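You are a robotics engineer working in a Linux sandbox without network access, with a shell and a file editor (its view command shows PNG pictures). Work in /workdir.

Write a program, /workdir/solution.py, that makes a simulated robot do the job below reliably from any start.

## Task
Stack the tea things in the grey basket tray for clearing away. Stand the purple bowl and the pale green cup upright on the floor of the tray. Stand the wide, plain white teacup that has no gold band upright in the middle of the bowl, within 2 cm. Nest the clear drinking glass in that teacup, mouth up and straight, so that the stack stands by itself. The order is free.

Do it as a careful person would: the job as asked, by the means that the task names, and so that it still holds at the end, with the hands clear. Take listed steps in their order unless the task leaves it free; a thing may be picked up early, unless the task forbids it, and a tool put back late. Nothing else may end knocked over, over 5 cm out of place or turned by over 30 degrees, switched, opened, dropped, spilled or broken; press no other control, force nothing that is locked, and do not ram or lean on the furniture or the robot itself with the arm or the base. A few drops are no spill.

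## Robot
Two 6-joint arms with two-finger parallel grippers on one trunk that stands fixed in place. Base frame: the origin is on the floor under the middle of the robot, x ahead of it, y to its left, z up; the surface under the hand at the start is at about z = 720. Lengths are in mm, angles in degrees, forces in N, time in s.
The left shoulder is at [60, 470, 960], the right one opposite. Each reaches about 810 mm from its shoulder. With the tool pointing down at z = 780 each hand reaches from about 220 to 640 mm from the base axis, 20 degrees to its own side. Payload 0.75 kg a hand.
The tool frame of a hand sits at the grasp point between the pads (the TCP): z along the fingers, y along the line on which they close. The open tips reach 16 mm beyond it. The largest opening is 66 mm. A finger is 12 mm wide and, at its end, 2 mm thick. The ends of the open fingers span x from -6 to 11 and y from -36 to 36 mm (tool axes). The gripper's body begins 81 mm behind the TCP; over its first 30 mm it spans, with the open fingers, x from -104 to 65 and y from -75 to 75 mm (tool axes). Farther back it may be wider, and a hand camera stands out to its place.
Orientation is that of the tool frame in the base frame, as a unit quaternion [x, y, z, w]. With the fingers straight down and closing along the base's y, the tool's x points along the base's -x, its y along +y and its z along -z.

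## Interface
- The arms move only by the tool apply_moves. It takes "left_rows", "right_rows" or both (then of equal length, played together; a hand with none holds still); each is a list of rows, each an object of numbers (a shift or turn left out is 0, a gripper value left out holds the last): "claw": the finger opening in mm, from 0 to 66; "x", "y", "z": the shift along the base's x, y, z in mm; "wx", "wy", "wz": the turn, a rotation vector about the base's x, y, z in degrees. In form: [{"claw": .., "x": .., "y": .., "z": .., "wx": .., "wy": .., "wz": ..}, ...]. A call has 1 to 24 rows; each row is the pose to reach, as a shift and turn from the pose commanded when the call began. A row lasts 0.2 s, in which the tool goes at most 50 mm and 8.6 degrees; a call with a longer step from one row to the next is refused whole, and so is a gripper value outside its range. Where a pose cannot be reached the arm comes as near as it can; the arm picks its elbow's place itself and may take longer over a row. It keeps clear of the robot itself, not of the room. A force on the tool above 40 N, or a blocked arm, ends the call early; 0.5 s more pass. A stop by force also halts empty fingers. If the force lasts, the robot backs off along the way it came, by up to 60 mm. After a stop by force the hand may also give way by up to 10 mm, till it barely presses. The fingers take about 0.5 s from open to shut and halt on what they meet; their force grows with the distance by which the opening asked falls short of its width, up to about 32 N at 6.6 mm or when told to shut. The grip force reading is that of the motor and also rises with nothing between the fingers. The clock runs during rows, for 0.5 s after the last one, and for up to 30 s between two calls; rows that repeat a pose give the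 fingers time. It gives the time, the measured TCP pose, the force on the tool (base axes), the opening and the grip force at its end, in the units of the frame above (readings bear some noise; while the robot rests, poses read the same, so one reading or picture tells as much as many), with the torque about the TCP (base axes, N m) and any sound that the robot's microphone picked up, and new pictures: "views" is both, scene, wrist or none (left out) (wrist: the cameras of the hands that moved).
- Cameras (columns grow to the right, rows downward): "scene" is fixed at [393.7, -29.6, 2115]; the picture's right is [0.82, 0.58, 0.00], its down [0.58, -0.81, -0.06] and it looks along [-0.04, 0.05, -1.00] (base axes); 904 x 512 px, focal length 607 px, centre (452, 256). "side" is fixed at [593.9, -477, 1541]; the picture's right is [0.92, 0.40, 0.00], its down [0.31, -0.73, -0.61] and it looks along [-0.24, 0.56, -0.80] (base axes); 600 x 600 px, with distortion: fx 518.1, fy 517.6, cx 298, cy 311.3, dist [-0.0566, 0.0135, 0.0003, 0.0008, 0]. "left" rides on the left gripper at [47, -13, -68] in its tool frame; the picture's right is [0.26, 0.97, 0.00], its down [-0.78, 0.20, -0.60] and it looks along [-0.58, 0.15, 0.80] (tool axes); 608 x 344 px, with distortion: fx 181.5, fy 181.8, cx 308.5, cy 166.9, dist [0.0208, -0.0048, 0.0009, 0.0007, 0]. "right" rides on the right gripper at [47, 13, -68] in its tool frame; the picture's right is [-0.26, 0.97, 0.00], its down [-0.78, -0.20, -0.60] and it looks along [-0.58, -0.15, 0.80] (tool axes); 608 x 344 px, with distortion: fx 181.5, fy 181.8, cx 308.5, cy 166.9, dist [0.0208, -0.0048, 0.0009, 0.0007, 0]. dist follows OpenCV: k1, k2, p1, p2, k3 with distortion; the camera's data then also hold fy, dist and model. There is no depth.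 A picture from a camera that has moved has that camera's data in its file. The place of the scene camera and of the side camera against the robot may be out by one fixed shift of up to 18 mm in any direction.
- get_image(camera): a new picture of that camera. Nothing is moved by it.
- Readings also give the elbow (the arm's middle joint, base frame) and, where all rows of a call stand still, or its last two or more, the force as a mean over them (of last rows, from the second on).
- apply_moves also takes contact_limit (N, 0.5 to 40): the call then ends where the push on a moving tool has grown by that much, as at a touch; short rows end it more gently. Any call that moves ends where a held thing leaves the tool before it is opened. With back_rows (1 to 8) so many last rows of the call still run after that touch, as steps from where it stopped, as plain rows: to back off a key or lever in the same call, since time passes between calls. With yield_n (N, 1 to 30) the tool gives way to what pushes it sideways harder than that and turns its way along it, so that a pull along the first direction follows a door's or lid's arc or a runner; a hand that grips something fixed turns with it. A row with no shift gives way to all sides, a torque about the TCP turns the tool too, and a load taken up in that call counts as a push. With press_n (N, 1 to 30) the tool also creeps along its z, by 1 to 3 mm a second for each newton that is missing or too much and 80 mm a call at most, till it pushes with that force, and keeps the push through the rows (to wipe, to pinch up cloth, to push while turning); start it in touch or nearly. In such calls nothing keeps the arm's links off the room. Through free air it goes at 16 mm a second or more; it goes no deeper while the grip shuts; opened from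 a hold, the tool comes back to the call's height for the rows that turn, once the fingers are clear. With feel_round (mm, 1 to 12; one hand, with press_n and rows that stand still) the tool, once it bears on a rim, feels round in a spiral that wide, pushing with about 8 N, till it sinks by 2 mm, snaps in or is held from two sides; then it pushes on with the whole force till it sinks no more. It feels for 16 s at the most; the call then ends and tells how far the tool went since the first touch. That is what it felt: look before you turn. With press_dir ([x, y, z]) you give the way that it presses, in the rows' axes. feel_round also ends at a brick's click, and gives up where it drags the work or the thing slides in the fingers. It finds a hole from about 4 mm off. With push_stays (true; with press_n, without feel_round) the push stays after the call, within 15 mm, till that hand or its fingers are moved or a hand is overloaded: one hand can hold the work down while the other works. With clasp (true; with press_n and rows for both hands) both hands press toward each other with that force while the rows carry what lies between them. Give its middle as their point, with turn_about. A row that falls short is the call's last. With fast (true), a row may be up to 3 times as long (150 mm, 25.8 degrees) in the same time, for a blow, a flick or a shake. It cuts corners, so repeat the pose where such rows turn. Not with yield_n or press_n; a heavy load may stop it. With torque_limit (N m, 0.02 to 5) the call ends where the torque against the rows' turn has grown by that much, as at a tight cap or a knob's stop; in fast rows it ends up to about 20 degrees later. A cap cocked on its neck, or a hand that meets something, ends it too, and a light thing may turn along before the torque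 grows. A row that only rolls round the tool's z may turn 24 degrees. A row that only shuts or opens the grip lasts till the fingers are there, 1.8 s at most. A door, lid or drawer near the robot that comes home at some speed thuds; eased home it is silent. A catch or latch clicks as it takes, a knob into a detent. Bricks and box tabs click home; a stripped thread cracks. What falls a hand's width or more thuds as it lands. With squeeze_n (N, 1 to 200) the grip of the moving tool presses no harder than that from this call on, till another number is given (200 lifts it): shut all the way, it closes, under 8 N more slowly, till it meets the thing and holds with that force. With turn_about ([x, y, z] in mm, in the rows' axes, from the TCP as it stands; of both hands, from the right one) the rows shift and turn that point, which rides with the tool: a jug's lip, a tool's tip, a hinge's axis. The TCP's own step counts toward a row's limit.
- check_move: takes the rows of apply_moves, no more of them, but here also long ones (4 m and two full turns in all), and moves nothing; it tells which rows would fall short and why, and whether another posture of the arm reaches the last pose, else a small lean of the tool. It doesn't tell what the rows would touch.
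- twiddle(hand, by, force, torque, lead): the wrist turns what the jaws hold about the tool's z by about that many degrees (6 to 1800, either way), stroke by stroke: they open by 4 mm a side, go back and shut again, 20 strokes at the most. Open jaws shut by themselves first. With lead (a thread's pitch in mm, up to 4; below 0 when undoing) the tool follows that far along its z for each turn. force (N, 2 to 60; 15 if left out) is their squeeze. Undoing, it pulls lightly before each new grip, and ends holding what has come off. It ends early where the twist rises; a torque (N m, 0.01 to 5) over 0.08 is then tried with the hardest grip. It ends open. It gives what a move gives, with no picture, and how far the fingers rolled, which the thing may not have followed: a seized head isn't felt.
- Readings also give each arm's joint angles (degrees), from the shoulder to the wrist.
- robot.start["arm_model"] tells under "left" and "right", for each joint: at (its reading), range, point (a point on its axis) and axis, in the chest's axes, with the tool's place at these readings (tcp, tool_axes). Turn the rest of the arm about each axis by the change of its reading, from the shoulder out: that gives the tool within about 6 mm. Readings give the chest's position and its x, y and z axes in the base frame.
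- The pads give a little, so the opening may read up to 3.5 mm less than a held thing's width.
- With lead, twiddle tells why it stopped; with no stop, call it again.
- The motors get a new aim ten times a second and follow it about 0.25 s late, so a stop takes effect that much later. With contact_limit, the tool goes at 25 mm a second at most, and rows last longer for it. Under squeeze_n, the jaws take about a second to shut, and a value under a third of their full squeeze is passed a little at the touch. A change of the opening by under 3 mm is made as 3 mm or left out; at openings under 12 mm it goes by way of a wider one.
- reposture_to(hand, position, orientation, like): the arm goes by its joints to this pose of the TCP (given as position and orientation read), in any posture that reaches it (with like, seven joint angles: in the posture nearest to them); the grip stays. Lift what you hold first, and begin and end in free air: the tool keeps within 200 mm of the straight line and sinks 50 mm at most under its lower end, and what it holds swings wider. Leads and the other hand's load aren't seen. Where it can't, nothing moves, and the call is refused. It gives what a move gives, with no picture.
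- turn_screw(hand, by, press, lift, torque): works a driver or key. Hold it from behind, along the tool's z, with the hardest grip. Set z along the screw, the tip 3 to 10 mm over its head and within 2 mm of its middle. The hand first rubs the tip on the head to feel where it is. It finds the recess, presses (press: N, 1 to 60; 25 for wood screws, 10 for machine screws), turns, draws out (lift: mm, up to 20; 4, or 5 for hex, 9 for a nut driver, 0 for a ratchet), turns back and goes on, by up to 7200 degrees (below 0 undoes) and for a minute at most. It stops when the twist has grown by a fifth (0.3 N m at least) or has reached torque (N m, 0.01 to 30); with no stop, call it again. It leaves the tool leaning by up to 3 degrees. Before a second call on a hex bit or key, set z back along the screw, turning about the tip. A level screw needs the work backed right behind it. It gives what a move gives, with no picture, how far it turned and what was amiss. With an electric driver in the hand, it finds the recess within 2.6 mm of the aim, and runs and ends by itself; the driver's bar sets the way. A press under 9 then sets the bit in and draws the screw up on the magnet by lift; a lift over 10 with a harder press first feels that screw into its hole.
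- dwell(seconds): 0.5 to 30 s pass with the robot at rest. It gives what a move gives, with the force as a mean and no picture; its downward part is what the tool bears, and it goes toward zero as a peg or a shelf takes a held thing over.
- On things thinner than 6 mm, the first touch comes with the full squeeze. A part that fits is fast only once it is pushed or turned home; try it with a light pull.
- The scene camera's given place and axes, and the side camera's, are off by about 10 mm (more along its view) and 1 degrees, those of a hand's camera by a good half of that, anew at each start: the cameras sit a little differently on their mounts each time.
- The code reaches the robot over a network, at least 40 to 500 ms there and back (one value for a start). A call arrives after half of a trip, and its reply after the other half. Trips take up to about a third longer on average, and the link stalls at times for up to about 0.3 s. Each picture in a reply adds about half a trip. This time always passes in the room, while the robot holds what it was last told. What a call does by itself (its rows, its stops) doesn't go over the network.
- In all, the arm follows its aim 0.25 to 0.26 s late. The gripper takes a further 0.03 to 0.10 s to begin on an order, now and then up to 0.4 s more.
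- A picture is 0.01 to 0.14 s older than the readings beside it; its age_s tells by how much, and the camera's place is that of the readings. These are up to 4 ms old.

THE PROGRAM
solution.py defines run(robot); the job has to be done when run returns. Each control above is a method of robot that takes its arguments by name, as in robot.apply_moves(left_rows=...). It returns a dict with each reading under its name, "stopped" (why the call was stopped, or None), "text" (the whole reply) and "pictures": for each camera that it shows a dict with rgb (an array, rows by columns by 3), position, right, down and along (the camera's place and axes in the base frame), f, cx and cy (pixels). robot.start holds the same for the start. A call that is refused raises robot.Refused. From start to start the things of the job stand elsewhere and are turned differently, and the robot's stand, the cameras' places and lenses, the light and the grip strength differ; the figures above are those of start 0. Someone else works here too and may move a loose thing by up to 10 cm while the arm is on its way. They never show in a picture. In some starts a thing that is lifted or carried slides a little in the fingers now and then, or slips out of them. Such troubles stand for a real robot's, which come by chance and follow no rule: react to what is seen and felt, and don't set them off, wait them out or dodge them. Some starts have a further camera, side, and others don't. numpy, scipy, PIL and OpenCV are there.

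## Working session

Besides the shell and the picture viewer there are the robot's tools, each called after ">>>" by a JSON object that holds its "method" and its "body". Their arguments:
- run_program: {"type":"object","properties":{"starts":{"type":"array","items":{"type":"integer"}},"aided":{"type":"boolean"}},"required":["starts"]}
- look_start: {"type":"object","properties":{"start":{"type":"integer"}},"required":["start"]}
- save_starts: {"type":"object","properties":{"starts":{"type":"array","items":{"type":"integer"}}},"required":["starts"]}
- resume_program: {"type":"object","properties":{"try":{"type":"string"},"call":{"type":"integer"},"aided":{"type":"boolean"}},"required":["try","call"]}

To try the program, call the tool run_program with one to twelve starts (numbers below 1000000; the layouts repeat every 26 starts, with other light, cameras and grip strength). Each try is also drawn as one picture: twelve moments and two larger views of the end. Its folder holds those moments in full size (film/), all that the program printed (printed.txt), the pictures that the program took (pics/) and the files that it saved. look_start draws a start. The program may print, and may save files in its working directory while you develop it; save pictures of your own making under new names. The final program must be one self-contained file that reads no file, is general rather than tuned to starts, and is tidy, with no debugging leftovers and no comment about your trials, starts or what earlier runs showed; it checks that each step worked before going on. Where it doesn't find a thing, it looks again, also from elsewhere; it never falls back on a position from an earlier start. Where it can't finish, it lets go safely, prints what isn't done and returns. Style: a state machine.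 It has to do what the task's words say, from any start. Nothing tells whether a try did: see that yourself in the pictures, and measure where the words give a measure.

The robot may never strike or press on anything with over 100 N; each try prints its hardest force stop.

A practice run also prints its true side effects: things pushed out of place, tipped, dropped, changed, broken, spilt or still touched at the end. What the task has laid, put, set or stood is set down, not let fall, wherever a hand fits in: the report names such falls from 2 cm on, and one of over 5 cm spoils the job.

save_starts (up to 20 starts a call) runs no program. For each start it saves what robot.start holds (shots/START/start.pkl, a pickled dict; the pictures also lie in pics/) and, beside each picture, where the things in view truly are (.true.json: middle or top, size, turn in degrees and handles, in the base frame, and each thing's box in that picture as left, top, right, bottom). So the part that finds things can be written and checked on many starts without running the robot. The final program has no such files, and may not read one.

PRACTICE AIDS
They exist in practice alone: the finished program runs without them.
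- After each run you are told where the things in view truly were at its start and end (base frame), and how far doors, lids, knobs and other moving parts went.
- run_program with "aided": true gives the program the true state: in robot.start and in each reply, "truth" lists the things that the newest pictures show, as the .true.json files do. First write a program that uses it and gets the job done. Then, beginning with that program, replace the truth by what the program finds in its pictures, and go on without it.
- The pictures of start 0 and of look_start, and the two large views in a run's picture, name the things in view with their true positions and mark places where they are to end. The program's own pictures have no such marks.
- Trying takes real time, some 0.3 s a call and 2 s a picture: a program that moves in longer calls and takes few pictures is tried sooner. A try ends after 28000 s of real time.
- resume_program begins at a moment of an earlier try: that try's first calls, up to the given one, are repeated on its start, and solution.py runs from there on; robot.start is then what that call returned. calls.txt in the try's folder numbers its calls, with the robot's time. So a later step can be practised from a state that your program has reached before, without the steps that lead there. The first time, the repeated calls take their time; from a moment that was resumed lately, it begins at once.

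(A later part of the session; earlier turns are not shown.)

>>> {"method": "run_program", "body": {"starts": [78,79,80,81,82,83,84,85,86,87,88,89], "aided": true}}

```text
start 78: the program ran to its end; ended at 354 s after 163 calls; force stops 0; side effects: none; picture: runs/020_start78/film.png
truly, at the start (base frame, mm): purple plastic bowl middle [323.0, 320.0, 760.0], turned -24.0 degrees; grey basket tray top [441.0, -38.0, 723.0], turned -91.0 degrees; gold-banded cup middle [435.0, -304.0, 755.0], turned -90.0 degrees; teacup middle [520.0, 178.0, 751.0], turned -90.0 degrees; purple tub top [323.0, 320.0, 724.0], turned -24.0 degrees; drinking glass middle [320.0, -290.0, 774.0], turned -90.0 degrees; teacup top [520.0, 190.0, 727.0], turned -90.0 degrees; grey basket tray middle [441.0, -38.0, 754.0], turned -91.0 degrees; small paper scrap middle [654.0, -73.0, 721.0], its own corners [[649.0, -62.0, 721.0], [649.0, -84.0, 721.0], [659.0, -84.0, 721.0], [659.0, -62.0, 720.0]], 100% lying open
truly, at the end (base frame, mm): purple plastic bowl middle [384.0, -17.0, 763.0], turned -160.0 degrees; grey basket tray top [441.0, -38.0, 723.0], turned -91.0 degrees; gold-banded cup middle [526.0, -92.0, 758.0], turned 22.0 degrees; teacup middle [383.0, -28.0, 758.0], turned -117.0 degrees; purple tub top [384.0, -17.0, 727.0], turned -160.0 degrees; drinking glass middle [389.0, -18.0, 793.0], turned -4.0 degrees; teacup top [388.0, -18.0, 734.0], turned -117.0 degrees; pink tea box lid middle [520.0, -455.0, 765.0], turned 25.0 degrees; left zip lip middle [231.0, -645.0, 723.0], turned -86.0 degrees; pink tea box middle [520.0, -455.0, 743.0], turned 25.0 degrees; clear zip bag middle [298.0, -700.0, 727.0]; middle zip lip middle [235.0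, -705.0, 723.0], turned -86.0 degrees; pink sugar box lid middle [565.0, -550.0, 765.0], turned 28.0 degrees; bag clip catch middle [505.0, -622.0, 725.0], turned to -0.0 degrees (shut 0.0, open 35.0); pink sugar box middle [565.0, -550.0, 743.0], turned 28.0 degrees; bag clip arm middle [482.0, -664.0, 725.0], turned to 0.0 degrees (shut 0.0, open 70.0)
truly, parts that move: bag clip catch turns from 0 (shut) to 35 (open) degrees: -0 at the start, -0 to -0 on the way, -0 at the end; bag clip arm turns from 0 (shut) to 70 (open) degrees: 0 at the start, 0 to 0 on the way, 0 at the end
approach: the drinking glass is not where it was

start 79: the program ran to its end; ended at 384 s after 164 calls; force stops 0; side effects: none; picture: runs/020_start79/film.png
truly, at the start (base frame, mm): purple plastic bowl middle [329.0, 299.0, 760.0], turned 62.0 degrees; grey basket tray top [440.0, 0.0, 723.0], turned -90.0 degrees; gold-banded cup middle [435.0, -254.0, 755.0], turned -90.0 degrees; teacup middle [520.0, 228.0, 751.0], turned -90.0 degrees; purple tub top [329.0, 299.0, 724.0], turned 62.0 degrees; drinking glass middle [320.0, -240.0, 774.0], turned -90.0 degrees; teacup top [520.0, 240.0, 727.0], turned -90.0 degrees; grey basket tray middle [440.0, 0.0, 754.0], turned -90.0 degrees
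truly, at the end (base frame, mm): purple plastic bowl middle [378.0, -4.0, 763.0], turned -87.0 degrees; grey basket tray top [440.0, 0.0, 723.0], turned -90.0 degrees; gold-banded cup middle [525.0, -56.0, 758.0], turned 34.0 degrees; teacup middle [381.0, -15.0, 758.0], turned -117.0 degrees; purple tub top [378.0, -4.0, 727.0], turned -87.0 degrees; drinking glass middle [386.0, -4.0, 793.0], turned 3.0 degrees; teacup top [386.0, -4.0, 734.0], turned -117.0 degrees; left zip lip middle [231.0, -595.0, 723.0], turned -86.0 degrees; pink tea box lid middle [520.0, -405.0, 765.0], turned 25.0 degrees; clear zip bag middle [298.0, -650.0, 727.0]; middle zip lip middle [235.0, -655.0, 723.0], turned -86.0 degrees; pink tea box middle [520.0, -405.0, 743.0], turned 25.0 degrees; pink sugar box lid middle [565.0, -500.0, 765.0], turned 28.0 degrees; bag clip catch middle [505.0, -572.0, 725.0], turned to -0.0 degrees (shut 0.0, open 35.0); bag clip arm middle [482.0, -614.0, 725.0], turned to 0.0 degrees (shut 0.0, open 70.0); right zip lip middle [239.0, -714.0, 723.0], turned -86.0 degrees
truly, parts that move: bag clip catch turns from 0 (shut) to 35 (open) degrees: -0 at the start, -0 to -0 on the way, -0 at the end; bag clip arm turns from 0 (shut) to 70 (open) degrees: 0 at the start, 0 to 0 on the way, 0 at the end
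approach: the purple bowl is not where it was

start 80: the program ran to its end; ended at 304 s after 153 calls; force stops 0; side effects: none; picture: runs/020_start80/film.png
truly, at the start (base frame, mm): purple plastic bowl middle [325.0, 306.0, 760.0], turned -28.0 degrees; grey basket tray top [440.0, 0.0, 723.0], turned -90.0 degrees; gold-banded cup middle [435.0, -254.0, 755.0], turned -90.0 degrees; teacup middle [520.0, 228.0, 751.0], turned -90.0 degrees; purple tub top [325.0, 306.0, 724.0], turned -28.0 degrees; drinking glass middle [320.0, -240.0, 774.0], turned -90.0 degrees; teacup top [520.0, 240.0, 727.0], turned -90.0 degrees; grey basket tray middle [440.0, 0.0, 754.0], turned -90.0 degrees
truly, at the end (base frame, mm): purple plastic bowl middle [378.0, 1.0, 763.0], turned -161.0 degrees; grey basket tray top [440.0, 0.0, 723.0], turned -90.0 degrees; gold-banded cup middle [524.0, -47.0, 758.0], turned 46.0 degrees; teacup middle [378.0, -12.0, 758.0], turned -118.0 degrees; purple tub top [378.0, 1.0, 727.0], turned -161.0 degrees; drinking glass middle [384.0, -1.0, 793.0], turned 15.0 degrees; teacup top [384.0, -1.0, 734.0], turned -118.0 degrees; left zip lip middle [231.0, -595.0, 723.0], turned -86.0 degrees; pink tea box lid middle [520.0, -405.0, 765.0], turned 25.0 degrees; clear zip bag middle [298.0, -650.0, 727.0]; middle zip lip middle [235.0, -655.0, 723.0], turned -86.0 degrees; pink tea box middle [520.0, -405.0, 743.0], turned 25.0 degrees; pink sugar box lid middle [565.0, -500.0, 765.0], turned 28.0 degrees; bag clip catch middle [505.0, -572.0, 725.0], turned to -0.0 degrees (shut 0.0, open 35.0); bag clip arm middle [482.0, -614.0, 725.0], turned to 0.0 degrees (shut 0.0, open 70.0); right zip lip middle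 [239.0, -714.0, 723.0], turned -86.0 degrees
truly, parts that move: bag clip arm turns from 0 (shut) to 70 (open) degrees: 0 at the start, 0 to 0 on the way, 0 at the end; bag clip catch turns from 0 (shut) to 35 (open) degrees: -0 at the start, -0 to -0 on the way, -0 at the end

start 81: the program ran to its end; ended at 288 s after 152 calls; force stops 0; side effects: none; picture: runs/020_start81/film.png
truly, at the start (base frame, mm): purple plastic bowl middle [340.0, 277.0, 760.0], turned -121.0 degrees; grey basket tray top [376.0, -15.0, 723.0], turned -94.0 degrees; gold-banded cup middle [435.0, -254.0, 755.0], turned -90.0 degrees; teacup middle [520.0, 228.0, 751.0], turned -90.0 degrees; purple tub top [340.0, 277.0, 724.0], turned -121.0 degrees; drinking glass middle [320.0, -240.0, 774.0], turned -90.0 degrees; teacup top [520.0, 240.0, 727.0], turned -90.0 degrees; grey basket tray middle [376.0, -15.0, 754.0], turned -94.0 degrees; small paper scrap middle [654.0, -23.0, 721.0], its own corners [[649.0, -12.0, 721.0], [649.0, -34.0, 721.0], [659.0, -34.0, 721.0], [659.0, -12.0, 720.0]], 100% lying open; pink tea box lid middle [520.0, -405.0, 765.0], turned 25.0 degrees
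truly, at the end (base frame, mm): purple plastic bowl middle [317.0, -1.0, 763.0], turned -122.0 degrees; grey basket tray top [376.0, -15.0, 723.0], turned -94.0 degrees; gold-banded cup middle [466.0, -76.0, 758.0], turned 7.0 degrees; teacup middle [316.0, -9.0, 758.0], turned -117.0 degrees; purple tub top [317.0, -1.0, 727.0], turned -122.0 degrees; drinking glass middle [322.0, 1.0, 793.0], turned -28.0 degrees; teacup top [322.0, 1.0, 734.0], turned -117.0 degrees; left zip lip middle [231.0, -595.0, 723.0], turned -86.0 degrees; clear zip bag middle [298.0, -650.0, 727.0]; pink tea box lid middle [520.0, -405.0, 765.0], turned 25.0 degrees; middle zip lip middle [235.0, -655.0, 723.0], turned -86.0 degrees; pink tea box middle [520.0, -405.0, 743.0], turned 25.0 degrees; pink sugar box lid middle [565.0, -500.0, 765.0], turned 28.0 degrees; right zip lip middle [239.0, -714.0, 723.0], turned -86.0 degrees; bag clip catch middle [505.0, -572.0, 725.0], turned to -0.0 degrees (shut 0.0, open 35.0); bag clip arm middle [482.0, -613.0, 725.0], turned to 0.0 degrees (shut 0.0, open 70.0)
truly, parts that move: bag clip catch turns from 0 (shut) to 35 (open) degrees: -0 at the start, -0 to -0 on the way, -0 at the end; bag clip arm turns from 0 (shut) to 70 (open) degrees: 0 at the start, 0 to 0 on the way, 0 at the end

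start 82: the program ran to its end; ended at 353 s after 166 calls; force stops 0; side effects: none; picture: runs/020_start82/film.png
truly, at the start (base frame, mm): purple plastic bowl middle [314.0, 345.0, 760.0], turned -143.0 degrees; grey basket tray top [413.0, -83.0, 723.0], turned 82.0 degrees; gold-banded cup middle [435.0, -304.0, 755.0], turned -90.0 degrees; teacup middle [520.0, 178.0, 751.0], turned -90.0 degrees; purple tub top [314.0, 345.0, 724.0], turned -143.0 degrees; drinking glass middle [320.0, -290.0, 774.0], turned -90.0 degrees; teacup top [520.0, 190.0, 727.0], turned -90.0 degrees; grey basket tray middle [413.0, -83.0, 754.0], turned 82.0 degrees; small paper scrap middle [654.0, -73.0, 721.0], its own corners [[649.0, -62.0, 721.0], [649.0, -84.0, 721.0], [659.0, -84.0, 721.0], [659.0, -62.0, 720.0]], 100% lying open
truly, at the end (base frame, mm): purple plastic bowl middle [354.0, -55.0, 763.0], turned -81.0 degrees; grey basket tray top [413.0, -83.0, 723.0], turned 82.0 degrees; gold-banded cup middle [487.0, -160.0, 758.0], turned -47.0 degrees; teacup middle [350.0, -64.0, 758.0], turned -134.0 degrees; purple tub top [354.0, -55.0, 727.0], turned -81.0 degrees; drinking glass middle [359.0, -54.0, 792.0], turned -33.0 degrees; teacup top [358.0, -55.0, 734.0], turned -134.0 degrees; pink tea box lid middle [520.0, -455.0, 765.0], turned 25.0 degrees; left zip lip middle [231.0, -645.0, 723.0], turned -86.0 degrees; pink tea box middle [520.0, -455.0, 743.0], turned 25.0 degrees; clear zip bag middle [298.0, -700.0, 727.0]; middle zip lip middle [235.0, -705.0, 723.0], turned -86.0 degrees; pink sugar box lid middle [565.0, -550.0, 765.0], turned 28.0 degrees; bag clip catch middle [505.0, -622.0, 725.0], turned to -0.0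 degrees (shut 0.0, open 35.0); pink sugar box middle [565.0, -550.0, 743.0], turned 28.0 degrees; bag clip arm middle [482.0, -664.0, 725.0], turned to 0.0 degrees (shut 0.0, open 70.0)
truly, parts that move: bag clip catch turns from 0 (shut) to 35 (open) degrees: -0 at the start, -0 to -0 on the way, -0 at the end; bag clip arm turns from 0 (shut) to 70 (open) degrees: 0 at the start, 0 to 0 on the way, 0 at the end
approach: the purple bowl is not where it was

start 83: the program ran to its end; ended at 343 s after 184 calls; force stops 0; side effects: cup tipped; cup was dropped, not set down; gold-banded cup was let fall 8 cm into its place; picture: runs/020_start83/film.png
truly, at the start (base frame, mm): purple plastic bowl middle [324.0, 354.0, 760.0], turned 135.0 degrees; grey basket tray top [448.0, -22.0, 723.0], turned -79.0 degrees; gold-banded cup middle [435.0, -254.0, 755.0], turned -90.0 degrees; teacup middle [520.0, 228.0, 751.0], turned -90.0 degrees; purple tub top [324.0, 354.0, 724.0], turned 135.0 degrees; drinking glass middle [320.0, -240.0, 774.0], turned -90.0 degrees; teacup top [520.0, 240.0, 727.0], turned -90.0 degrees; grey basket tray middle [448.0, -22.0, 754.0], turned -79.0 degrees; paper napkin middle [627.0, 404.0, 725.0], its own corners [[582.0, 457.0, 724.0], [599.0, 340.0, 725.0], [672.0, 350.0, 725.0], [656.0, 467.0, 725.0]], 100% lying open; paper napkin middle [630.0, 407.0, 724.0], its own corners [[587.0, 462.0, 724.0], [599.0, 344.0, 724.0], [673.0, 352.0, 724.0], [660.0, 469.0, 724.0]], 100% lying open; paper napkin middle [636.0, 399.0, 724.0], its own corners [[599.0, 458.0, 724.0], [599.0, 340.0, 724.0], [673.0, 340.0, 724.0], [673.0, 458.0, 724.0]], 100% lying open; small paper scrap middle [654.0, -23.0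, 721.0], its own corners [[649.0, -12.0, 721.0], [649.0, -34.0, 721.0], [659.0, -34.0, 721.0], [659.0, -12.0, 720.0]], 100% lying open; pink tea box lid middle [520.0, -405.0, 765.0], turned 25.0 degrees
truly, at the end (base frame, mm): purple plastic bowl middle [382.0, -12.0, 763.0], turned 177.0 degrees; grey basket tray top [448.0, -22.0, 723.0], turned -79.0 degrees; gold-banded cup middle [543.0, 2.0, 748.0], turned -5.0 degrees; teacup middle [382.0, -22.0, 758.0], turned -117.0 degrees; purple tub top [382.0, -12.0, 727.0], turned 177.0 degrees; drinking glass middle [387.0, -11.0, 793.0], turned 30.0 degrees; teacup top [387.0, -12.0, 734.0], turned -117.0 degrees; left zip lip middle [231.0, -595.0, 723.0], turned -86.0 degrees; pink tea box lid middle [520.0, -405.0, 765.0], turned 25.0 degrees; clear zip bag middle [298.0, -650.0, 727.0]; middle zip lip middle [235.0, -655.0, 723.0], turned -86.0 degrees; pink tea box middle [520.0, -405.0, 743.0], turned 25.0 degrees; pink sugar box lid middle [565.0, -500.0, 765.0], turned 28.0 degrees; bag clip catch middle [505.0, -572.0, 725.0], turned to -0.0 degrees (shut 0.0, open 35.0); bag clip arm middle [482.0, -613.0, 725.0], turned to 0.0 degrees (shut 0.0, open 70.0); right zip lip middle [239.0, -714.0, 723.0], turned -86.0 degrees
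truly, parts that move: bag clip catch turns from 0 (shut) to 35 (open) degrees: -0 at the start, -0 to -0 on the way, -0 at the end; bag clip arm turns from 0 (shut) to 70 (open) degrees: 0 at the start, 0 to 0 on the way, 0 at the end; kettle lid turns from 0 (shut) to 82 (open) degrees: -0 at the start, -0 to -0 on the way, -0 at the end
approach: the purple bowl is not where it was
carry: the pale green cup does not hang as it should
regroup: the pale green cup does not hang as it should
regroup: the pale green cup does not hang as it should
regroup: the pale green cup does not hang as it should
regroup: the pale green cup does not hang as it should
approach: no grip on the pale green cup will do
approach: no grip on the pale green cup will do
approach: no grip on the pale green cup will do
approach: no grip on the pale green cup will do
approach: no grip on the pale green cup will do
approach: no grip on the pale green cup will do
Not done: the pale green cup does not stand in the grey tray.

start 84: the program ran to its end; ended at 289 s after 149 calls; force stops 0; side effects: none; picture: runs/020_start84/film.png
truly, at the start (base frame, mm): purple plastic bowl middle [340.0, 282.0, 760.0], turned 152.0 degrees; grey basket tray top [467.0, -19.0, 723.0], turned -91.0 degrees; gold-banded cup middle [435.0, -254.0, 755.0], turned -90.0 degrees; teacup middle [520.0, 228.0, 751.0], turned -90.0 degrees; purple tub top [340.0, 282.0, 724.0], turned 152.0 degrees; drinking glass middle [320.0, -240.0, 774.0], turned -90.0 degrees; teacup top [520.0, 240.0, 727.0], turned -90.0 degrees; grey basket tray middle [467.0, -19.0, 754.0], turned -91.0 degrees
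truly, at the end (base frame, mm): purple plastic bowl middle [404.0, -2.0, 763.0], turned 31.0 degrees; grey basket tray top [467.0, -19.0, 723.0], turned -91.0 degrees; gold-banded cup middle [539.0, -77.0, 758.0], turned 34.0 degrees; teacup middle [405.0, -13.0, 758.0], turned -116.0 degrees; purple tub top [404.0, -2.0, 727.0], turned 31.0 degrees; drinking glass middle [410.0, -2.0, 793.0], turned 16.0 degrees; teacup top [410.0, -2.0, 734.0], turned -116.0 degrees; left zip lip middle [231.0, -595.0, 723.0], turned -86.0 degrees; clear zip bag middle [298.0, -650.0, 727.0]; pink tea box lid middle [520.0, -405.0, 765.0], turned 25.0 degrees; middle zip lip middle [235.0, -655.0, 723.0], turned -86.0 degrees; pink tea box middle [520.0, -405.0, 743.0], turned 25.0 degrees; pink sugar box lid middle [565.0, -500.0, 765.0], turned 28.0 degrees; bag clip catch middle [505.0, -572.0, 725.0], turned to -0.0 degrees (shut 0.0, open 35.0); right zip lip middle [239.0, -714.0, 723.0], turned -86.0 degrees; bag clip arm middle [482.0, -613.0, 725.0], turned to 0.0 degrees (shut 0.0, open 70.0)
truly, parts that move: bag clip catch turns from 0 (shut) to 35 (open) degrees: -0 at the start, -0 to -0 on the way, -0 at the end; bag clip arm turns from 0 (shut) to 70 (open) degrees: 0 at the start, 0 to 0 on the way, 0 at the end

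start 85: the program ran to its end; ended at 310 s after 170 calls; force stops 0; side effects: none; picture: runs/020_start85/film.png
truly, at the start (base frame, mm): purple plastic bowl middle [319.0, 280.0, 760.0], turned -168.0 degrees; grey basket tray top [453.0, -52.0, 723.0], turned 93.0 degrees; gold-banded cup middle [435.0, -304.0, 755.0], turned -90.0 degrees; teacup middle [520.0, 178.0, 751.0], turned -90.0 degrees; purple tub top [319.0, 280.0, 724.0], turned -168.0 degrees; drinking glass middle [320.0, -290.0, 774.0], turned -90.0 degrees; teacup top [520.0, 190.0, 727.0], turned -90.0 degrees; grey basket tray middle [453.0, -52.0, 754.0], turned 93.0 degrees
truly, at the end (base frame, mm): purple plastic bowl middle [391.0, -30.0, 763.0], turned 72.0 degrees; grey basket tray top [453.0, -52.0, 723.0], turned 93.0 degrees; gold-banded cup middle [527.0, -116.0, 758.0], turned -46.0 degrees; teacup middle [385.0, -46.0, 758.0], turned -148.0 degrees; drinking glass middle [396.0, -38.0, 792.0], turned 9.0 degrees; teacup top [396.0, -40.0, 734.0], turned -148.0 degrees; pink tea box lid middle [520.0, -455.0, 765.0], turned 25.0 degrees; left zip lip middle [231.0, -645.0, 723.0], turned -86.0 degrees; pink tea box middle [520.0, -455.0, 743.0], turned 25.0 degrees; clear zip bag middle [298.0, -700.0, 727.0]; middle zip lip middle [235.0, -705.0, 723.0], turned -86.0 degrees; pink sugar box lid middle [565.0, -550.0, 765.0], turned 28.0 degrees; bag clip arm middle [482.0, -664.0, 725.0], turned to 0.0 degrees (shut 0.0, open 70.0); pink sugar box middle [565.0, -550.0, 743.0], turned 28.0 degrees; right zip lip middle [239.0, -764.0, 723.0], turned -86.0 degrees
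truly, parts that move: bag clip arm turns from 0 (shut) to 70 (open) degrees: 0 at the start, 0 to 0 on the way, 0 at the end; bag clip catch turns from 0 (shut) to 35 (open) degrees: -0 at the start, -0 to -0 on the way, -0 at the end; kettle lid turns from 0 (shut) to 82 (open) degrees: -0 at the start, -0 to -0 on the way, -0 at the end
approach: the pale green cup is not where it was

start 86: the program ran to its end; ended at 360 s after 165 calls; force stops 0; side effects: none; picture: runs/020_start86/film.png
truly, at the start (base frame, mm): purple plastic bowl middle [364.0, 344.0, 760.0], turned 4.0 degrees; grey basket tray top [400.0, 2.0, 723.0], turned 88.0 degrees; gold-banded cup middle [435.0, -254.0, 755.0], turned -90.0 degrees; teacup middle [520.0, 228.0, 751.0], turned -90.0 degrees; purple tub top [364.0, 344.0, 724.0], turned 4.0 degrees; drinking glass middle [320.0, -240.0, 774.0], turned -90.0 degrees; teacup top [520.0, 240.0, 727.0], turned -90.0 degrees; grey basket tray middle [400.0, 2.0, 754.0], turned 88.0 degrees; small paper scrap middle [654.0, -23.0, 721.0], its own corners [[649.0, -12.0, 721.0], [649.0, -34.0, 721.0], [659.0, -34.0, 721.0], [659.0, -12.0, 720.0]], 100% lying open
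truly, at the end (base frame, mm): purple plastic bowl middle [339.0, 4.0, 763.0], turned -13.0 degrees; grey basket tray top [400.0, 2.0, 723.0], turned 88.0 degrees; gold-banded cup middle [484.0, -47.0, 758.0], turned 57.0 degrees; teacup middle [339.0, -5.0, 758.0], turned -129.0 degrees; purple tub top [339.0, 4.0, 727.0], turned -13.0 degrees; drinking glass middle [346.0, 4.0, 793.0], turned -2.0 degrees; teacup top [346.0, 4.0, 734.0], turned -129.0 degrees; left zip lip middle [231.0, -595.0, 723.0], turned -86.0 degrees; clear zip bag middle [298.0, -650.0, 727.0]; pink tea box lid middle [520.0, -405.0, 765.0], turned 25.0 degrees; middle zip lip middle [235.0, -655.0, 723.0], turned -86.0 degrees; pink tea box middle [520.0, -405.0, 743.0], turned 25.0 degrees; pink sugar box lid middle [565.0, -500.0, 765.0], turned 28.0 degrees; bag clip catch middle [505.0, -572.0, 725.0], turned to -0.0 degrees (shut 0.0, open 35.0); right zip lip middle [239.0, -714.0, 723.0], turned -86.0 degrees; bag clip arm middle [482.0, -613.0, 725.0], turned to 0.0 degrees (shut 0.0, open 70.0)
truly, parts that move: bag clip catch turns from 0 (shut) to 35 (open) degrees: -0 at the start, -0 to -0 on the way, -0 at the end; bag clip arm turns from 0 (shut) to 70 (open) degrees: 0 at the start, 0 to 0 on the way, 0 at the end
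approach: the pale green cup is not where it was

start 87: the program ran to its end; ended at 322 s after 167 calls; force stops 0; side effects: none; picture: runs/020_start87/film.png
truly, at the start (base frame, mm): purple plastic bowl middle [321.0, 372.0, 760.0], turned 56.0 degrees; grey basket tray top [460.0, -11.0, 723.0], turned -90.0 degrees; gold-banded cup middle [435.0, -254.0, 755.0], turned -90.0 degrees; teacup middle [520.0, 228.0, 751.0], turned -90.0 degrees; purple tub top [321.0, 372.0, 724.0], turned 56.0 degrees; drinking glass middle [320.0, -240.0, 774.0], turned -90.0 degrees; teacup top [520.0, 240.0, 727.0], turned -90.0 degrees; grey basket tray middle [460.0, -11.0, 754.0], turned -90.0 degrees; small paper scrap middle [654.0, -23.0, 721.0], its own corners [[649.0, -12.0, 721.0], [649.0, -34.0, 721.0], [659.0, -34.0, 721.0], [659.0, -12.0, 720.0]], 100% lying open; pink tea box lid middle [520.0, -405.0, 765.0], turned 25.0 degrees; paper napkin middle [627.0, 404.0, 725.0], its own corners [[582.0, 457.0, 724.0], [599.0, 340.0, 725.0], [672.0, 350.0, 725.0], [656.0, 467.0, 725.0]], 100% lying open; paper napkin middle [630.0, 407.0, 724.0], its own corners [[587.0, 462.0, 724.0], [599.0, 344.0, 724.0], [673.0, 352.0, 724.0], [660.0, 469.0, 724.0]], 100% lying open; paper napkin middle [636.0, 399.0, 724.0], its own corners [[599.0, 458.0, 724.0], [599.0, 340.0, 724.0], [673.0, 340.0, 724.0], [673.0, 458.0, 724.0]], 100% lying open
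truly, at the end (base frame, mm): purple plastic bowl middle [395.0, -3.0, 763.0], turned -91.0 degrees; grey basket tray top [460.0, -11.0, 723.0], turned -90.0 degrees; gold-banded cup middle [541.0, -76.0, 758.0], turned -2.0 degrees; teacup middle [394.0, -14.0, 758.0], turned -116.0 degrees; purple tub top [395.0, -3.0, 727.0], turned -91.0 degrees; drinking glass middle [400.0, -2.0, 793.0], turned 1.0 degrees; teacup top [400.0, -3.0, 734.0], turned -116.0 degrees; left zip lip middle [231.0, -595.0, 723.0], turned -86.0 degrees; clear zip bag middle [298.0, -650.0, 727.0]; pink tea box lid middle [520.0, -405.0, 765.0], turned 25.0 degrees; middle zip lip middle [235.0, -655.0, 723.0], turned -86.0 degrees; pink tea box middle [520.0, -405.0, 743.0], turned 25.0 degrees; pink sugar box lid middle [565.0, -500.0, 765.0], turned 28.0 degrees; bag clip catch middle [505.0, -572.0, 725.0], turned to -0.0 degrees (shut 0.0, open 35.0); bag clip arm middle [482.0, -613.0, 725.0], turned to 0.0 degrees (shut 0.0, open 70.0); right zip lip middle [239.0, -714.0, 723.0], turned -86.0 degrees
truly, parts that move: bag clip catch turns from 0 (shut) to 35 (open) degrees: -0 at the start, -0 to -0 on the way, -0 at the end; bag clip arm turns from 0 (shut) to 70 (open) degrees: 0 at the start, 0 to 0 on the way, 0 at the end
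approach: the pale green cup is not where it was

start 88: the program ran to its end; ended at 283 s after 153 calls; force stops 0; side effects: none; picture: runs/020_start88/film.png
truly, at the start (base frame, mm): purple plastic bowl middle [338.0, 367.0, 760.0], turned 134.0 degrees; grey basket tray top [417.0, -38.0, 723.0], turned -92.0 degrees; gold-banded cup middle [435.0, -254.0, 755.0], turned -90.0 degrees; teacup middle [520.0, 228.0, 751.0], turned -90.0 degrees; purple tub top [338.0, 367.0, 724.0], turned 134.0 degrees; drinking glass middle [320.0, -240.0, 774.0], turned -90.0 degrees; teacup top [520.0, 240.0, 727.0], turned -90.0 degrees; grey basket tray middle [417.0, -38.0, 754.0], turned -92.0 degrees; paper napkin middle [627.0, 404.0, 725.0], its own corners [[582.0, 457.0, 724.0], [599.0, 340.0, 725.0], [672.0, 350.0, 725.0], [656.0, 467.0, 725.0]], 100% lying open; paper napkin middle [630.0, 407.0, 724.0], its own corners [[587.0, 462.0, 724.0], [599.0, 344.0, 724.0], [673.0, 352.0, 724.0], [660.0, 469.0, 724.0]], 100% lying open; paper napkin middle [636.0, 399.0, 724.0], its own corners [[599.0, 458.0, 724.0], [599.0, 340.0, 724.0], [673.0, 340.0, 724.0], [673.0, 458.0, 724.0]], 100% lying open; small paper scrap middle [654.0, -23.0, 721.0], its own corners [[649.0, -12.0, 721.0], [649.0, -34.0, 721.0], [659.0, -34.0, 721.0], [659.0, -12.0, 720.0]], 100% lying open; pink tea box lid middle [520.0, -405.0, 765.0], turned 25.0 degrees; pink tea box middle [520.0, -405.0, 743.0], turned 25.0 degrees
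truly, at the end (base frame, mm): purple plastic bowl middle [360.0, -12.0, 763.0], turned 148.0 degrees; grey basket tray top [417.0, -38.0, 723.0], turned -92.0 degrees; gold-banded cup middle [489.0, -88.0, 758.0], turned 59.0 degrees; teacup middle [359.0, -20.0, 758.0], turned -117.0 degrees; purple tub top [360.0, -12.0, 727.0], turned 148.0 degrees; drinking glass middle [365.0, -9.0, 793.0], turned -3.0 degrees; teacup top [365.0, -10.0, 734.0], turned -117.0 degrees; left zip lip middle [231.0, -595.0, 723.0], turned -86.0 degrees; clear zip bag middle [298.0, -650.0, 727.0]; pink tea box lid middle [520.0, -405.0, 765.0], turned 25.0 degrees; middle zip lip middle [235.0, -655.0, 723.0], turned -86.0 degrees; pink tea box middle [520.0, -405.0, 743.0], turned 25.0 degrees; pink sugar box lid middle [565.0, -500.0, 765.0], turned 28.0 degrees; bag clip catch middle [505.0, -572.0, 725.0], turned to -0.0 degrees (shut 0.0, open 35.0); right zip lip middle [239.0, -714.0, 723.0], turned -86.0 degrees; bag clip arm middle [482.0, -613.0, 725.0], turned to 0.0 degrees (shut 0.0, open 70.0)
truly, parts that move: bag clip arm turns from 0 (shut) to 70 (open) degrees: 0 at the start, 0 to 0 on the way, 0 at the end; bag clip catch turns from 0 (shut) to 35 (open) degrees: -0 at the start, -0 to -0 on the way, -0 at the end

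start 89: the program ran to its end; ended at 356 s after 155 calls; force stops 0; side effects: none; picture: runs/020_start89/film.png
truly, at the start (base frame, mm): purple plastic bowl middle [312.0, 281.0, 760.0], turned 32.0 degrees; grey basket tray top [410.0, -17.0, 723.0], turned 86.0 degrees; gold-banded cup middle [435.0, -254.0, 755.0], turned -90.0 degrees; teacup middle [520.0, 228.0, 751.0], turned -90.0 degrees; purple tub top [312.0, 281.0, 724.0], turned 32.0 degrees; drinking glass middle [320.0, -240.0, 774.0], turned -90.0 degrees; teacup top [520.0, 240.0, 727.0], turned -90.0 degrees; grey basket tray middle [410.0, -17.0, 754.0], turned 86.0 degrees; pink tea box lid middle [520.0, -405.0, 765.0], turned 25.0 degrees; small paper scrap middle [654.0, -23.0, 721.0], its own corners [[649.0, -12.0, 721.0], [649.0, -34.0, 721.0], [659.0, -34.0, 721.0], [659.0, -12.0, 720.0]], 100% lying open; pink tea box middle [520.0, -405.0, 743.0], turned 25.0 degrees
truly, at the end (base frame, mm): purple plastic bowl middle [351.0, -2.0, 763.0], turned 47.0 degrees; grey basket tray top [410.0, -17.0, 723.0], turned 86.0 degrees; gold-banded cup middle [491.0, -76.0, 758.0], turned 23.0 degrees; teacup middle [355.0, -12.0, 758.0], turned -119.0 degrees; purple tub top [351.0, -2.0, 727.0], turned 47.0 degrees; drinking glass middle [361.0, -2.0, 793.0], turned -7.0 degrees; teacup top [361.0, -2.0, 734.0], turned -119.0 degrees; left zip lip middle [231.0, -595.0, 723.0], turned -86.0 degrees; pink tea box lid middle [520.0, -405.0, 765.0], turned 25.0 degrees; clear zip bag middle [298.0, -650.0, 727.0]; middle zip lip middle [235.0, -655.0, 723.0], turned -86.0 degrees; pink tea box middle [520.0, -405.0, 743.0], turned 25.0 degrees; pink sugar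 box lid middle [565.0, -500.0, 765.0], turned 28.0 degrees; bag clip catch middle [505.0, -572.0, 725.0], turned to -0.0 degrees (shut 0.0, open 35.0); right zip lip middle [239.0, -714.0, 723.0], turned -86.0 degrees; bag clip arm middle [482.0, -614.0, 725.0], turned to 0.0 degrees (shut 0.0, open 70.0)
truly, parts that move: bag clip catch turns from 0 (shut) to 35 (open) degrees: -0 at the start, -0 to -0 on the way, -0 at the end; bag clip arm turns from 0 (shut) to 70 (open) degrees: 0 at the start, 0 to 0 on the way, 0 at the end
```

```bash
cd /workdir && python3 st.py 020 && grep -n "== approach cup" runs/020_start83/trace.txt | head -3 && awk '/== approach cup/{f=1} f{print; n++} n>110{exit}' runs/020_start83/trace.txt | cut -c1-220
```

```text
##### 020_start78 calls 163  rms [1.2 1.  1.6] z -4..7 elb 39.0 F 34 pitch ['0', '0', '0', '-0']
   124 !! TROUBLE approach the drinking glass is not where it was
##### 020_start79 calls 164  rms [1.2 1.  1.4] z -4..4 elb 43.0 F 33 pitch ['0', '0', '0', '0']
    31 !! TROUBLE approach the purple bowl is not where it was
##### 020_start80 calls 153  rms [1.4 1.  1.6] z -5..5 elb 42.0 F 32 pitch ['0', '10', '0', '0']
   lower  79  held cup [ 2.  -2.7 -1.3 -2.1 -2.3 -0.7] [516.3 -64.2 757.7   0.   -3.1  44.2] TRUE [513.7 -62.3 755. ] tilt 3 yaw 45.0
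##### 020_start81 calls 152  rms [1.2 1.1 1.4] z -4..2 elb 47.0 F 30 pitch ['0', '0', '0', '-0']
##### 020_start82 calls 166  rms [1.6 1.4 1.6] z -4..4 elb 45.0 F 29 pitch ['0', '-0', '0', '0']
    31 !! TROUBLE approach the purple bowl is not where it was
##### 020_start83 calls 184  rms [1.  1.2 1.4] z -3..6 elb 40.0 F 31 pitch ['-0', '10', '0', '0']
    31 !! TROUBLE approach the purple bowl is not where it was
   carry  86  held cup [ 0.  -3.1 -0.9 -3.  -0.3  0. ] [ 426.8 -230.9  856.7   -0.     3.2  -85.7] TRUE [ 433.5 -233.5  855. ] tilt 3 yaw -88.0
    89 !! TROUBLE carry the pale green cup does not hang as it should
    90 !! TROUBLE regroup the pale green cup does not hang as it should
    91 !! TROUBLE regroup the pale green cup does not hang as it should
    92 !! TROUBLE regroup the pale green cup does not hang as it should
    93 !! TROUBLE regroup the pale green cup does not hang as it should
   109 !! TROUBLE approach no grip on the pale green cup will do
   111 !! TROUBLE approach no grip on the pale green cup will do
   113 !! TROUBLE approach no grip on the pale green cup will do
   115 !! TROUBLE approach no grip on the pale green cup will do
   117 !! TROUBLE approach no grip on the pale green cup will do
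   119 !! TROUBLE approach no grip on the pale green cup will do
   carry 168  held glass [-3.  -1.6  0.5 -0.6  1.5 -0.1] [386.4 -10.8 830.8  -1.   -0.8 119.5] TRUE [392. -13. 829.] tilt 2 yaw 30.0
##### 020_start84 calls 149  rms [1.  1.2 1.5] z -4..4 elb 47.0 F 33 pitch ['0', '10', '0', '-0']
##### 020_start85 calls 170  rms [1.4 1.2 1.6] z -4..4 elb 35.0 F 34 pitch ['0', '0', '0', '0']
    63 !! TROUBLE approach the pale green cup is not where it was
   lower 160  held glass [ 4.1 -1.9  1.4 -1.2 -2.2  0.2] [401.1 -33.9 751.3   2.3  -0.5 104.9] TRUE [395. -40. 749.] tilt 1 yaw 9.0
##### 020_start86 calls 165  rms [1.2 0.9 1.3] z -3..3 elb 45.0 F 33 pitch ['0', '10', '0', '0']
    62 !! TROUBLE approach the pale green cup is not where it was
##### 020_start87 calls 167  rms [1.1 1.1 1.4] z -4..4 elb 41.0 F 30 pitch ['0', '-10', '0', '-0']
   carry  43  held bowl [-1.5 -1.4  3.8  0.4  0.6  1.1] [ 393.8    6.8  820.2   -0.3   -0.6 -148.7] TRUE [393.   2. 817.] tilt 1 yaw -90.0
    62 !! TROUBLE approach the pale green cup is not where it was
   carry 151  held glass [-3.8 -1.4 -1.6 -1.7  3.   0.3] [400.1  -5.  827.7  -3.1  -1.5  90.1] TRUE [399.  -6. 828.] tilt 4 yaw 1.0
   lower 153  held glass [ 0.7 -1.4  3.3 -1.2 -1.2 -0.4] [400.   -0.1 810.    1.   -1.   89.8] TRUE [400.  -5. 810.] tilt 0 yaw 1.0
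##### 020_start88 calls 153  rms [1.4 1.3 1.8] z -3..5 elb 48.0 F 32 pitch ['0', '-0', '0', '0']
   carry  71  held cup [ 1.4  0.8 -3.8  1.3 -1.3  0.2] [ 434.8 -236.6  854.5   -1.    -1.   -88.2] TRUE [ 435.5 -238.5  853. ] tilt 1 yaw -88.0
   carry 137  held glass [-3.3  0.6 -3.8  0.8  2.8  0.6] [361.8  -9.6 826.   -2.6   1.2  90.7] TRUE [364. -11. 821.] tilt 4 yaw -3.0
##### 020_start89 calls 155  rms [1.5 1.3 1.8] z -5..6 elb 46.0 F 28 pitch ['0', '0', '0', '0']
   carry  76  held cup [-0.1  2.6 -0.   0.1  0.6  1.8] [476.8 -79.5 830.1   0.2   0.9  32.1] TRUE [474.9 -81.1 829. ] tilt 1 yaw 25.0
134: 73 == approach cup cpu 10
230:109 == approach cup cpu 17
236:111 == approach cup cpu 20
 73 == approach cup cpu 10
 74   move right [ 421.1 -205.9  895. ] v 30 err [ 2.8  1.8 -2.8 -0.1  0.2  0.1] F [-13.8 -10.7  -1.3] w 28.0 elb 79 j6 17 
 75   fit#51 right tray 58/1.00 bowl 67/1.00 cup 43/0.86 glass 62/0.85
 75  at cup [ 428.6 -236.2  720.2   -0.    -0.   -88. ] TRUE [ 435.  -239.5  720. ] tilt 0 yaw -90.0
 76   move right [ 432.2 -201.1  840.7] v 20 err [-1.2 -2.1 -0.4  0.1  0.2 -0.2] F [0.7 0.5 5.3] w 28.0 elb 81 j6 16 
 77   fit#52 right tray 59/0.92 bowl 63/1.00 cup 54/0.87 glass 12/1.00
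 77  at cup [ 429.  -235.9  720.3   -0.    -0.   -88. ] TRUE [ 435.  -239.5  720. ] tilt 0 yaw -90.0
 78   move right [ 428.1 -202.5  814.1] v 20 err [ 0.3  2.3  1.3  0.1 -0.1  0.2] F [3.3 2.1 3.9] w 28.0 elb 82 j6 16 
 79   fit#53 right tray 61/0.77 bowl 56/1.00 cup 62/0.85 glass 8/0.62
 79  at cup [ 428.9 -236.   720.3   -0.    -0.   -88. ] TRUE [ 435.  -239.5  720. ] tilt 0 yaw -90.0
 79  grip right [-31.   -5.9  56.5] pitch 10
 79 == take cup cpu 12
 80   move right [ 422.  -205.2  776.7] v 8 err [-0.1 -0.1 -0.5 -0.2  0.1  0.1] F [2.7 1.  4.7] w 28.0 elb 85 j6 16 
 81   fit#54 right tray 38/1.00 bowl 47/1.00 cup 78/0.87 glass 5/0.80
 81  at cup [ 428.8 -234.6  720.2   -0.    -0.   -88. ] TRUE [ 435.  -239.5  720. ] tilt 0 yaw -90.0
 82  w 4.4 TRUE [ 434.7 -236.5  719. ] tilt 2 yaw -89.0
 82 == lift cup cpu 12
 83   move right [ 421.6 -204.8  800.2] v 7 err [-0.8  1.2 -0.9 -0.1  0.   0.1] F [ 3.   0.9 -9.2] w 4.2 elb 85 j6 16 
 84   fit#55 right tray 42/0.98 bowl 54/0.98 glass 14/0.93
 84   fit#56 right cup 49/0.94
 84  held cup [-5.3  0.5 -1.1 -2.1  3.   2.3] [ 428.7 -230.3  742.1    2.4    2.3  -85.5] TRUE [ 434.2 -234.5  742. ] tilt 1 yaw -87.0
 84 == carry cup cpu 12
 85   move right [ 419.2 -202.   913.4] v 14 err [ 1.4 -0.4 -0.5  0.4  0.2 -0.2] F [ 1.3 -0.3 -9.6] w 4.0 elb 78 j6 19 
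 86   fit#57 right tray 91/0.99 bowl 69/1.00 glass 66/0.89
 86   fit#58 right cup 50/0.92
 86  held cup [ 0.  -3.1 -0.9 -3.  -0.3  0. ] [ 426.8 -230.9  856.7   -0.     3.2  -85.7] TRUE [ 433.5 -233.5  855. ] tilt 3 yaw -88.0
 87   move right [ 440.7 -145.1  914.1] v 18 err [-0.  -0.2 -0.2  0.2  0.  -0.1] F [-5.8 -6.3  0.2] w 4.0 elb 70 j6 -38 
 88   move right [496.3 -91.7 887.4] v 18 err [-0.9 -1.1 -0.3  0.1  0.2 -0. ] F [-18.7 -16.6  -2.6] w 4.0 elb 52 j6 -105 
 89   fit#59 right tray 145/0.99 bowl 7/1.00 glass 110/0.62
 89   fit#60 right cup 51/0.45
 89   fit#61 right cup 51/0.43
 89   fit#62 right cup 46/0.41
 89   fit#63 right cup 42/0.31
 89 !! TROUBLE carry the pale green cup does not hang as it should
 89 == recover cup cpu 13
 89 == regroup cup cpu 13
 90   fit#64 right tray 146/0.98 bowl 7/1.00 glass 110/0.65
 90   fit#65 right cup 51/0.43
 90   fit#66 right cup 51/0.41
 90   fit#67 right cup 45/0.42
 90   fit#68 right cup 42/0.33
 90 !! TROUBLE regroup the pale green cup does not hang as it should
 90 == recover cup cpu 13
 90 == regroup cup cpu 13
 91   fit#69 right tray 147/0.98 bowl 7/1.00 glass 110/0.60
 91   fit#70 right cup 51/0.43
 91   fit#71 right cup 51/0.43
 91   fit#72 right cup 44/0.39
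 91   fit#73 right cup 42/0.38
 91 !! TROUBLE regroup the pale green cup does not hang as it should
 91 == recover cup cpu 14
 91 == regroup cup cpu 14
 92   fit#74 right tray 147/0.98 bowl 7/1.00 glass 110/0.60
 92   fit#75 right cup 51/0.41
 92   fit#76 right cup 51/0.41
 92   fit#77 right cup 43/0.35
 92   fit#78 right cup 42/0.33
 92 !! TROUBLE regroup the pale green cup does not hang as it should
 92 == recover cup cpu 14
 92 == regroup cup cpu 14
 93   fit#79 right tray 148/0.98 bowl 7/1.00 glass 108/0.61
 93   fit#80 right cup 51/0.41
 93   fit#81 right cup 44/0.36
 93   fit#82 right cup 45/0.38
 93   fit#83 right cup 42/0.33
 93 !! TROUBLE regroup the pale green cup does not hang as it should
 93 == recover cup cpu 14
 93 == let_down cup cpu 14
 94   move right [495.1 -92.5 879.7] v 4 err [-0.8 -1.6 -4.3 -0.3  0.4  0.1] F [-18.8 -16.8  -2.6] w 4.0 elb 53 j6 -105 
 95   move right [495.1 -92.5 872.7] v 4 err [ 2.4  0.1  1.2  0.1 -0.3 -0.2] F [4.6 4.5 3.4] w 4.0 elb 53 j6 -105 
 96   move right [495.1 -92.5 865.7] v 4 err [ 0.2 -1.3 -0.7 -0.  -0.  -0.1] F [5.6 4.2 2.8] w 4.0 elb 54 j6 -105 
 97   move right [495.1 -92.5 858.7] v 4 err [-0.1 -0.2  3.4  0.1 -0.1 -0.1] F [-2.7 -3.   2.8] w 4.0 elb 54 j6 -105 
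 98 == recover cup cpu 14
 99   move right [489.2 -93.6 905.7] v 8 err [-0.4  5.1  6.1  0.6 -0.5  0.3] F [ 1.8  2.  -7.8] w 24.0 elb 51 j6 -105 
 99 == retrace cup cpu 14
101   move right [ 457.1 -121.   922.2] v 30 err [-0.7 -1.1  0.  -0.1  0.2  0.2] F [23.6 17.2  0.1] w 52.0 elb 40 j6 40 
102   fit#84 right tray 114/0.96 bowl 81/1.00 teacup 18/0.61 glass 117/0.68
104   move right [ 491.2 -154.4  936.4] v 30 err [ 0.5  0.1  3.3  0.1 -0.3  0.2] F [21.  14.9  2.2] w 52.0 elb 59 j6 -54 
105   fit#85 right tray 138/0.99 bowl 39/0.74 teacup 21/0.76 glass 0/0.00
105 == choose cup cpu 15
107   move right [ 270. -450. 1040.] v 30 err [ 0.5  0.9 -0.8  0.1 -0.1 -0. ] F [11.1  1.9  2.8] w 52.0 elb 121 j6 4 
108   fit#86 scene tray 149/1.00 bowl 70/1.00 teacup 32/1.00 glass 76/0.80
109   fit#87 side tray 135/0.99 bowl 58/0.91 teacup 29/0.97 glass 75/0.63
109   fit#88 right cup 28/0.46 cup 32/0.59 cup 27/0.56 cup 28/0.68
109   guess cup [522.5   7.5 723.    0.    0.    0. ] -> 0.48 [522.3   1.9 721.2  -4.5   2.6  -0. ]
109   fit#89 right cup 31/1.00 cup 33/0.94 cup 30/0.93 cup 29/1.00
109   guess cup [528.2 -27.1 751.3 -88.    0.    0. ] -> 0.76 [520.9 -28.3 752.8 -87.5  10.4   0. ]
109   fit#90 right cup 31/1.00 cup 33/0.94 cup 30/0.93 cup 29/1.00
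109   guess cup [516.8 -26.5 751.3 -86.1  18.3   0. ] -> 0.76 [520.1 -28.3 753.1 -87.7  11.6  -0. ]
109   fit#91 right cup 30/0.80 cup 33/0.85 cup 31/0.84 cup 30/0.90
109   guess cup [533.6  48.  751.3  86.1 -18.3   0. ] -> 0.73 [528.3  44.9 755.3  86.8  -7.6  -0. ]
109   fit#92 right cup 30/0.97 cup 32/0.88 cup 30/0.93 cup 29/1.00
109   guess cup [533.6 -26.5 751.3 -86.1 -18.3  -0. ] -> 0.72 [521.5 -28.1 752.3 -87.1   9.2   0. ]
109   fit#93 right cup 30/1.00 cup 33/0.94 cup 30/0.93 cup 29/1.00
109   guess cup [511.7 -24.9 751.3 -80.4  35.8   0. ] -> 0.77 [519.6 -28.3 753.1 -87.7  12.5  -0. ]
109  locate cup 4 True [519.6 -28.3 753.1 -87.7  12.5  24. ] TRUE [528.6   3.3 693. ] tilt 87 yaw -5.0
109 == approach cup cpu 17
109 !! TROUBLE approach no grip on the pale green cup will do
109 == recover cup cpu 19
109 == choose cup cpu 19
110   fit#94 scene tray 149/1.00 bowl 70/1.00 teacup 32/1.00 cup 31/0.97 glass 76/0.80
111   fit#95 side tray 135/0.99 bowl 58/0.91 teacup 29/0.97 cup 30/1.00 glass 75/0.65
111 == approach cup cpu 20
111 !! TROUBLE approach no grip on the pale green cup will do
111 == recover cup cpu 21
111 == choose cup cpu 21
112   fit#96 scene tray 149/1.00 bowl 70/1.00 teacup 32/1.00 cup 31/0.94 glass 76/0.79
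113   fit#97 side tray 135/0.99 bowl 58/0.91 teacup 29/0.97 cup 30/1.00 glass 75/0.63
113 == approach cup cpu 21
113 !! TROUBLE approach no grip on the pale green cup will do
113 == recover cup cpu 23
```

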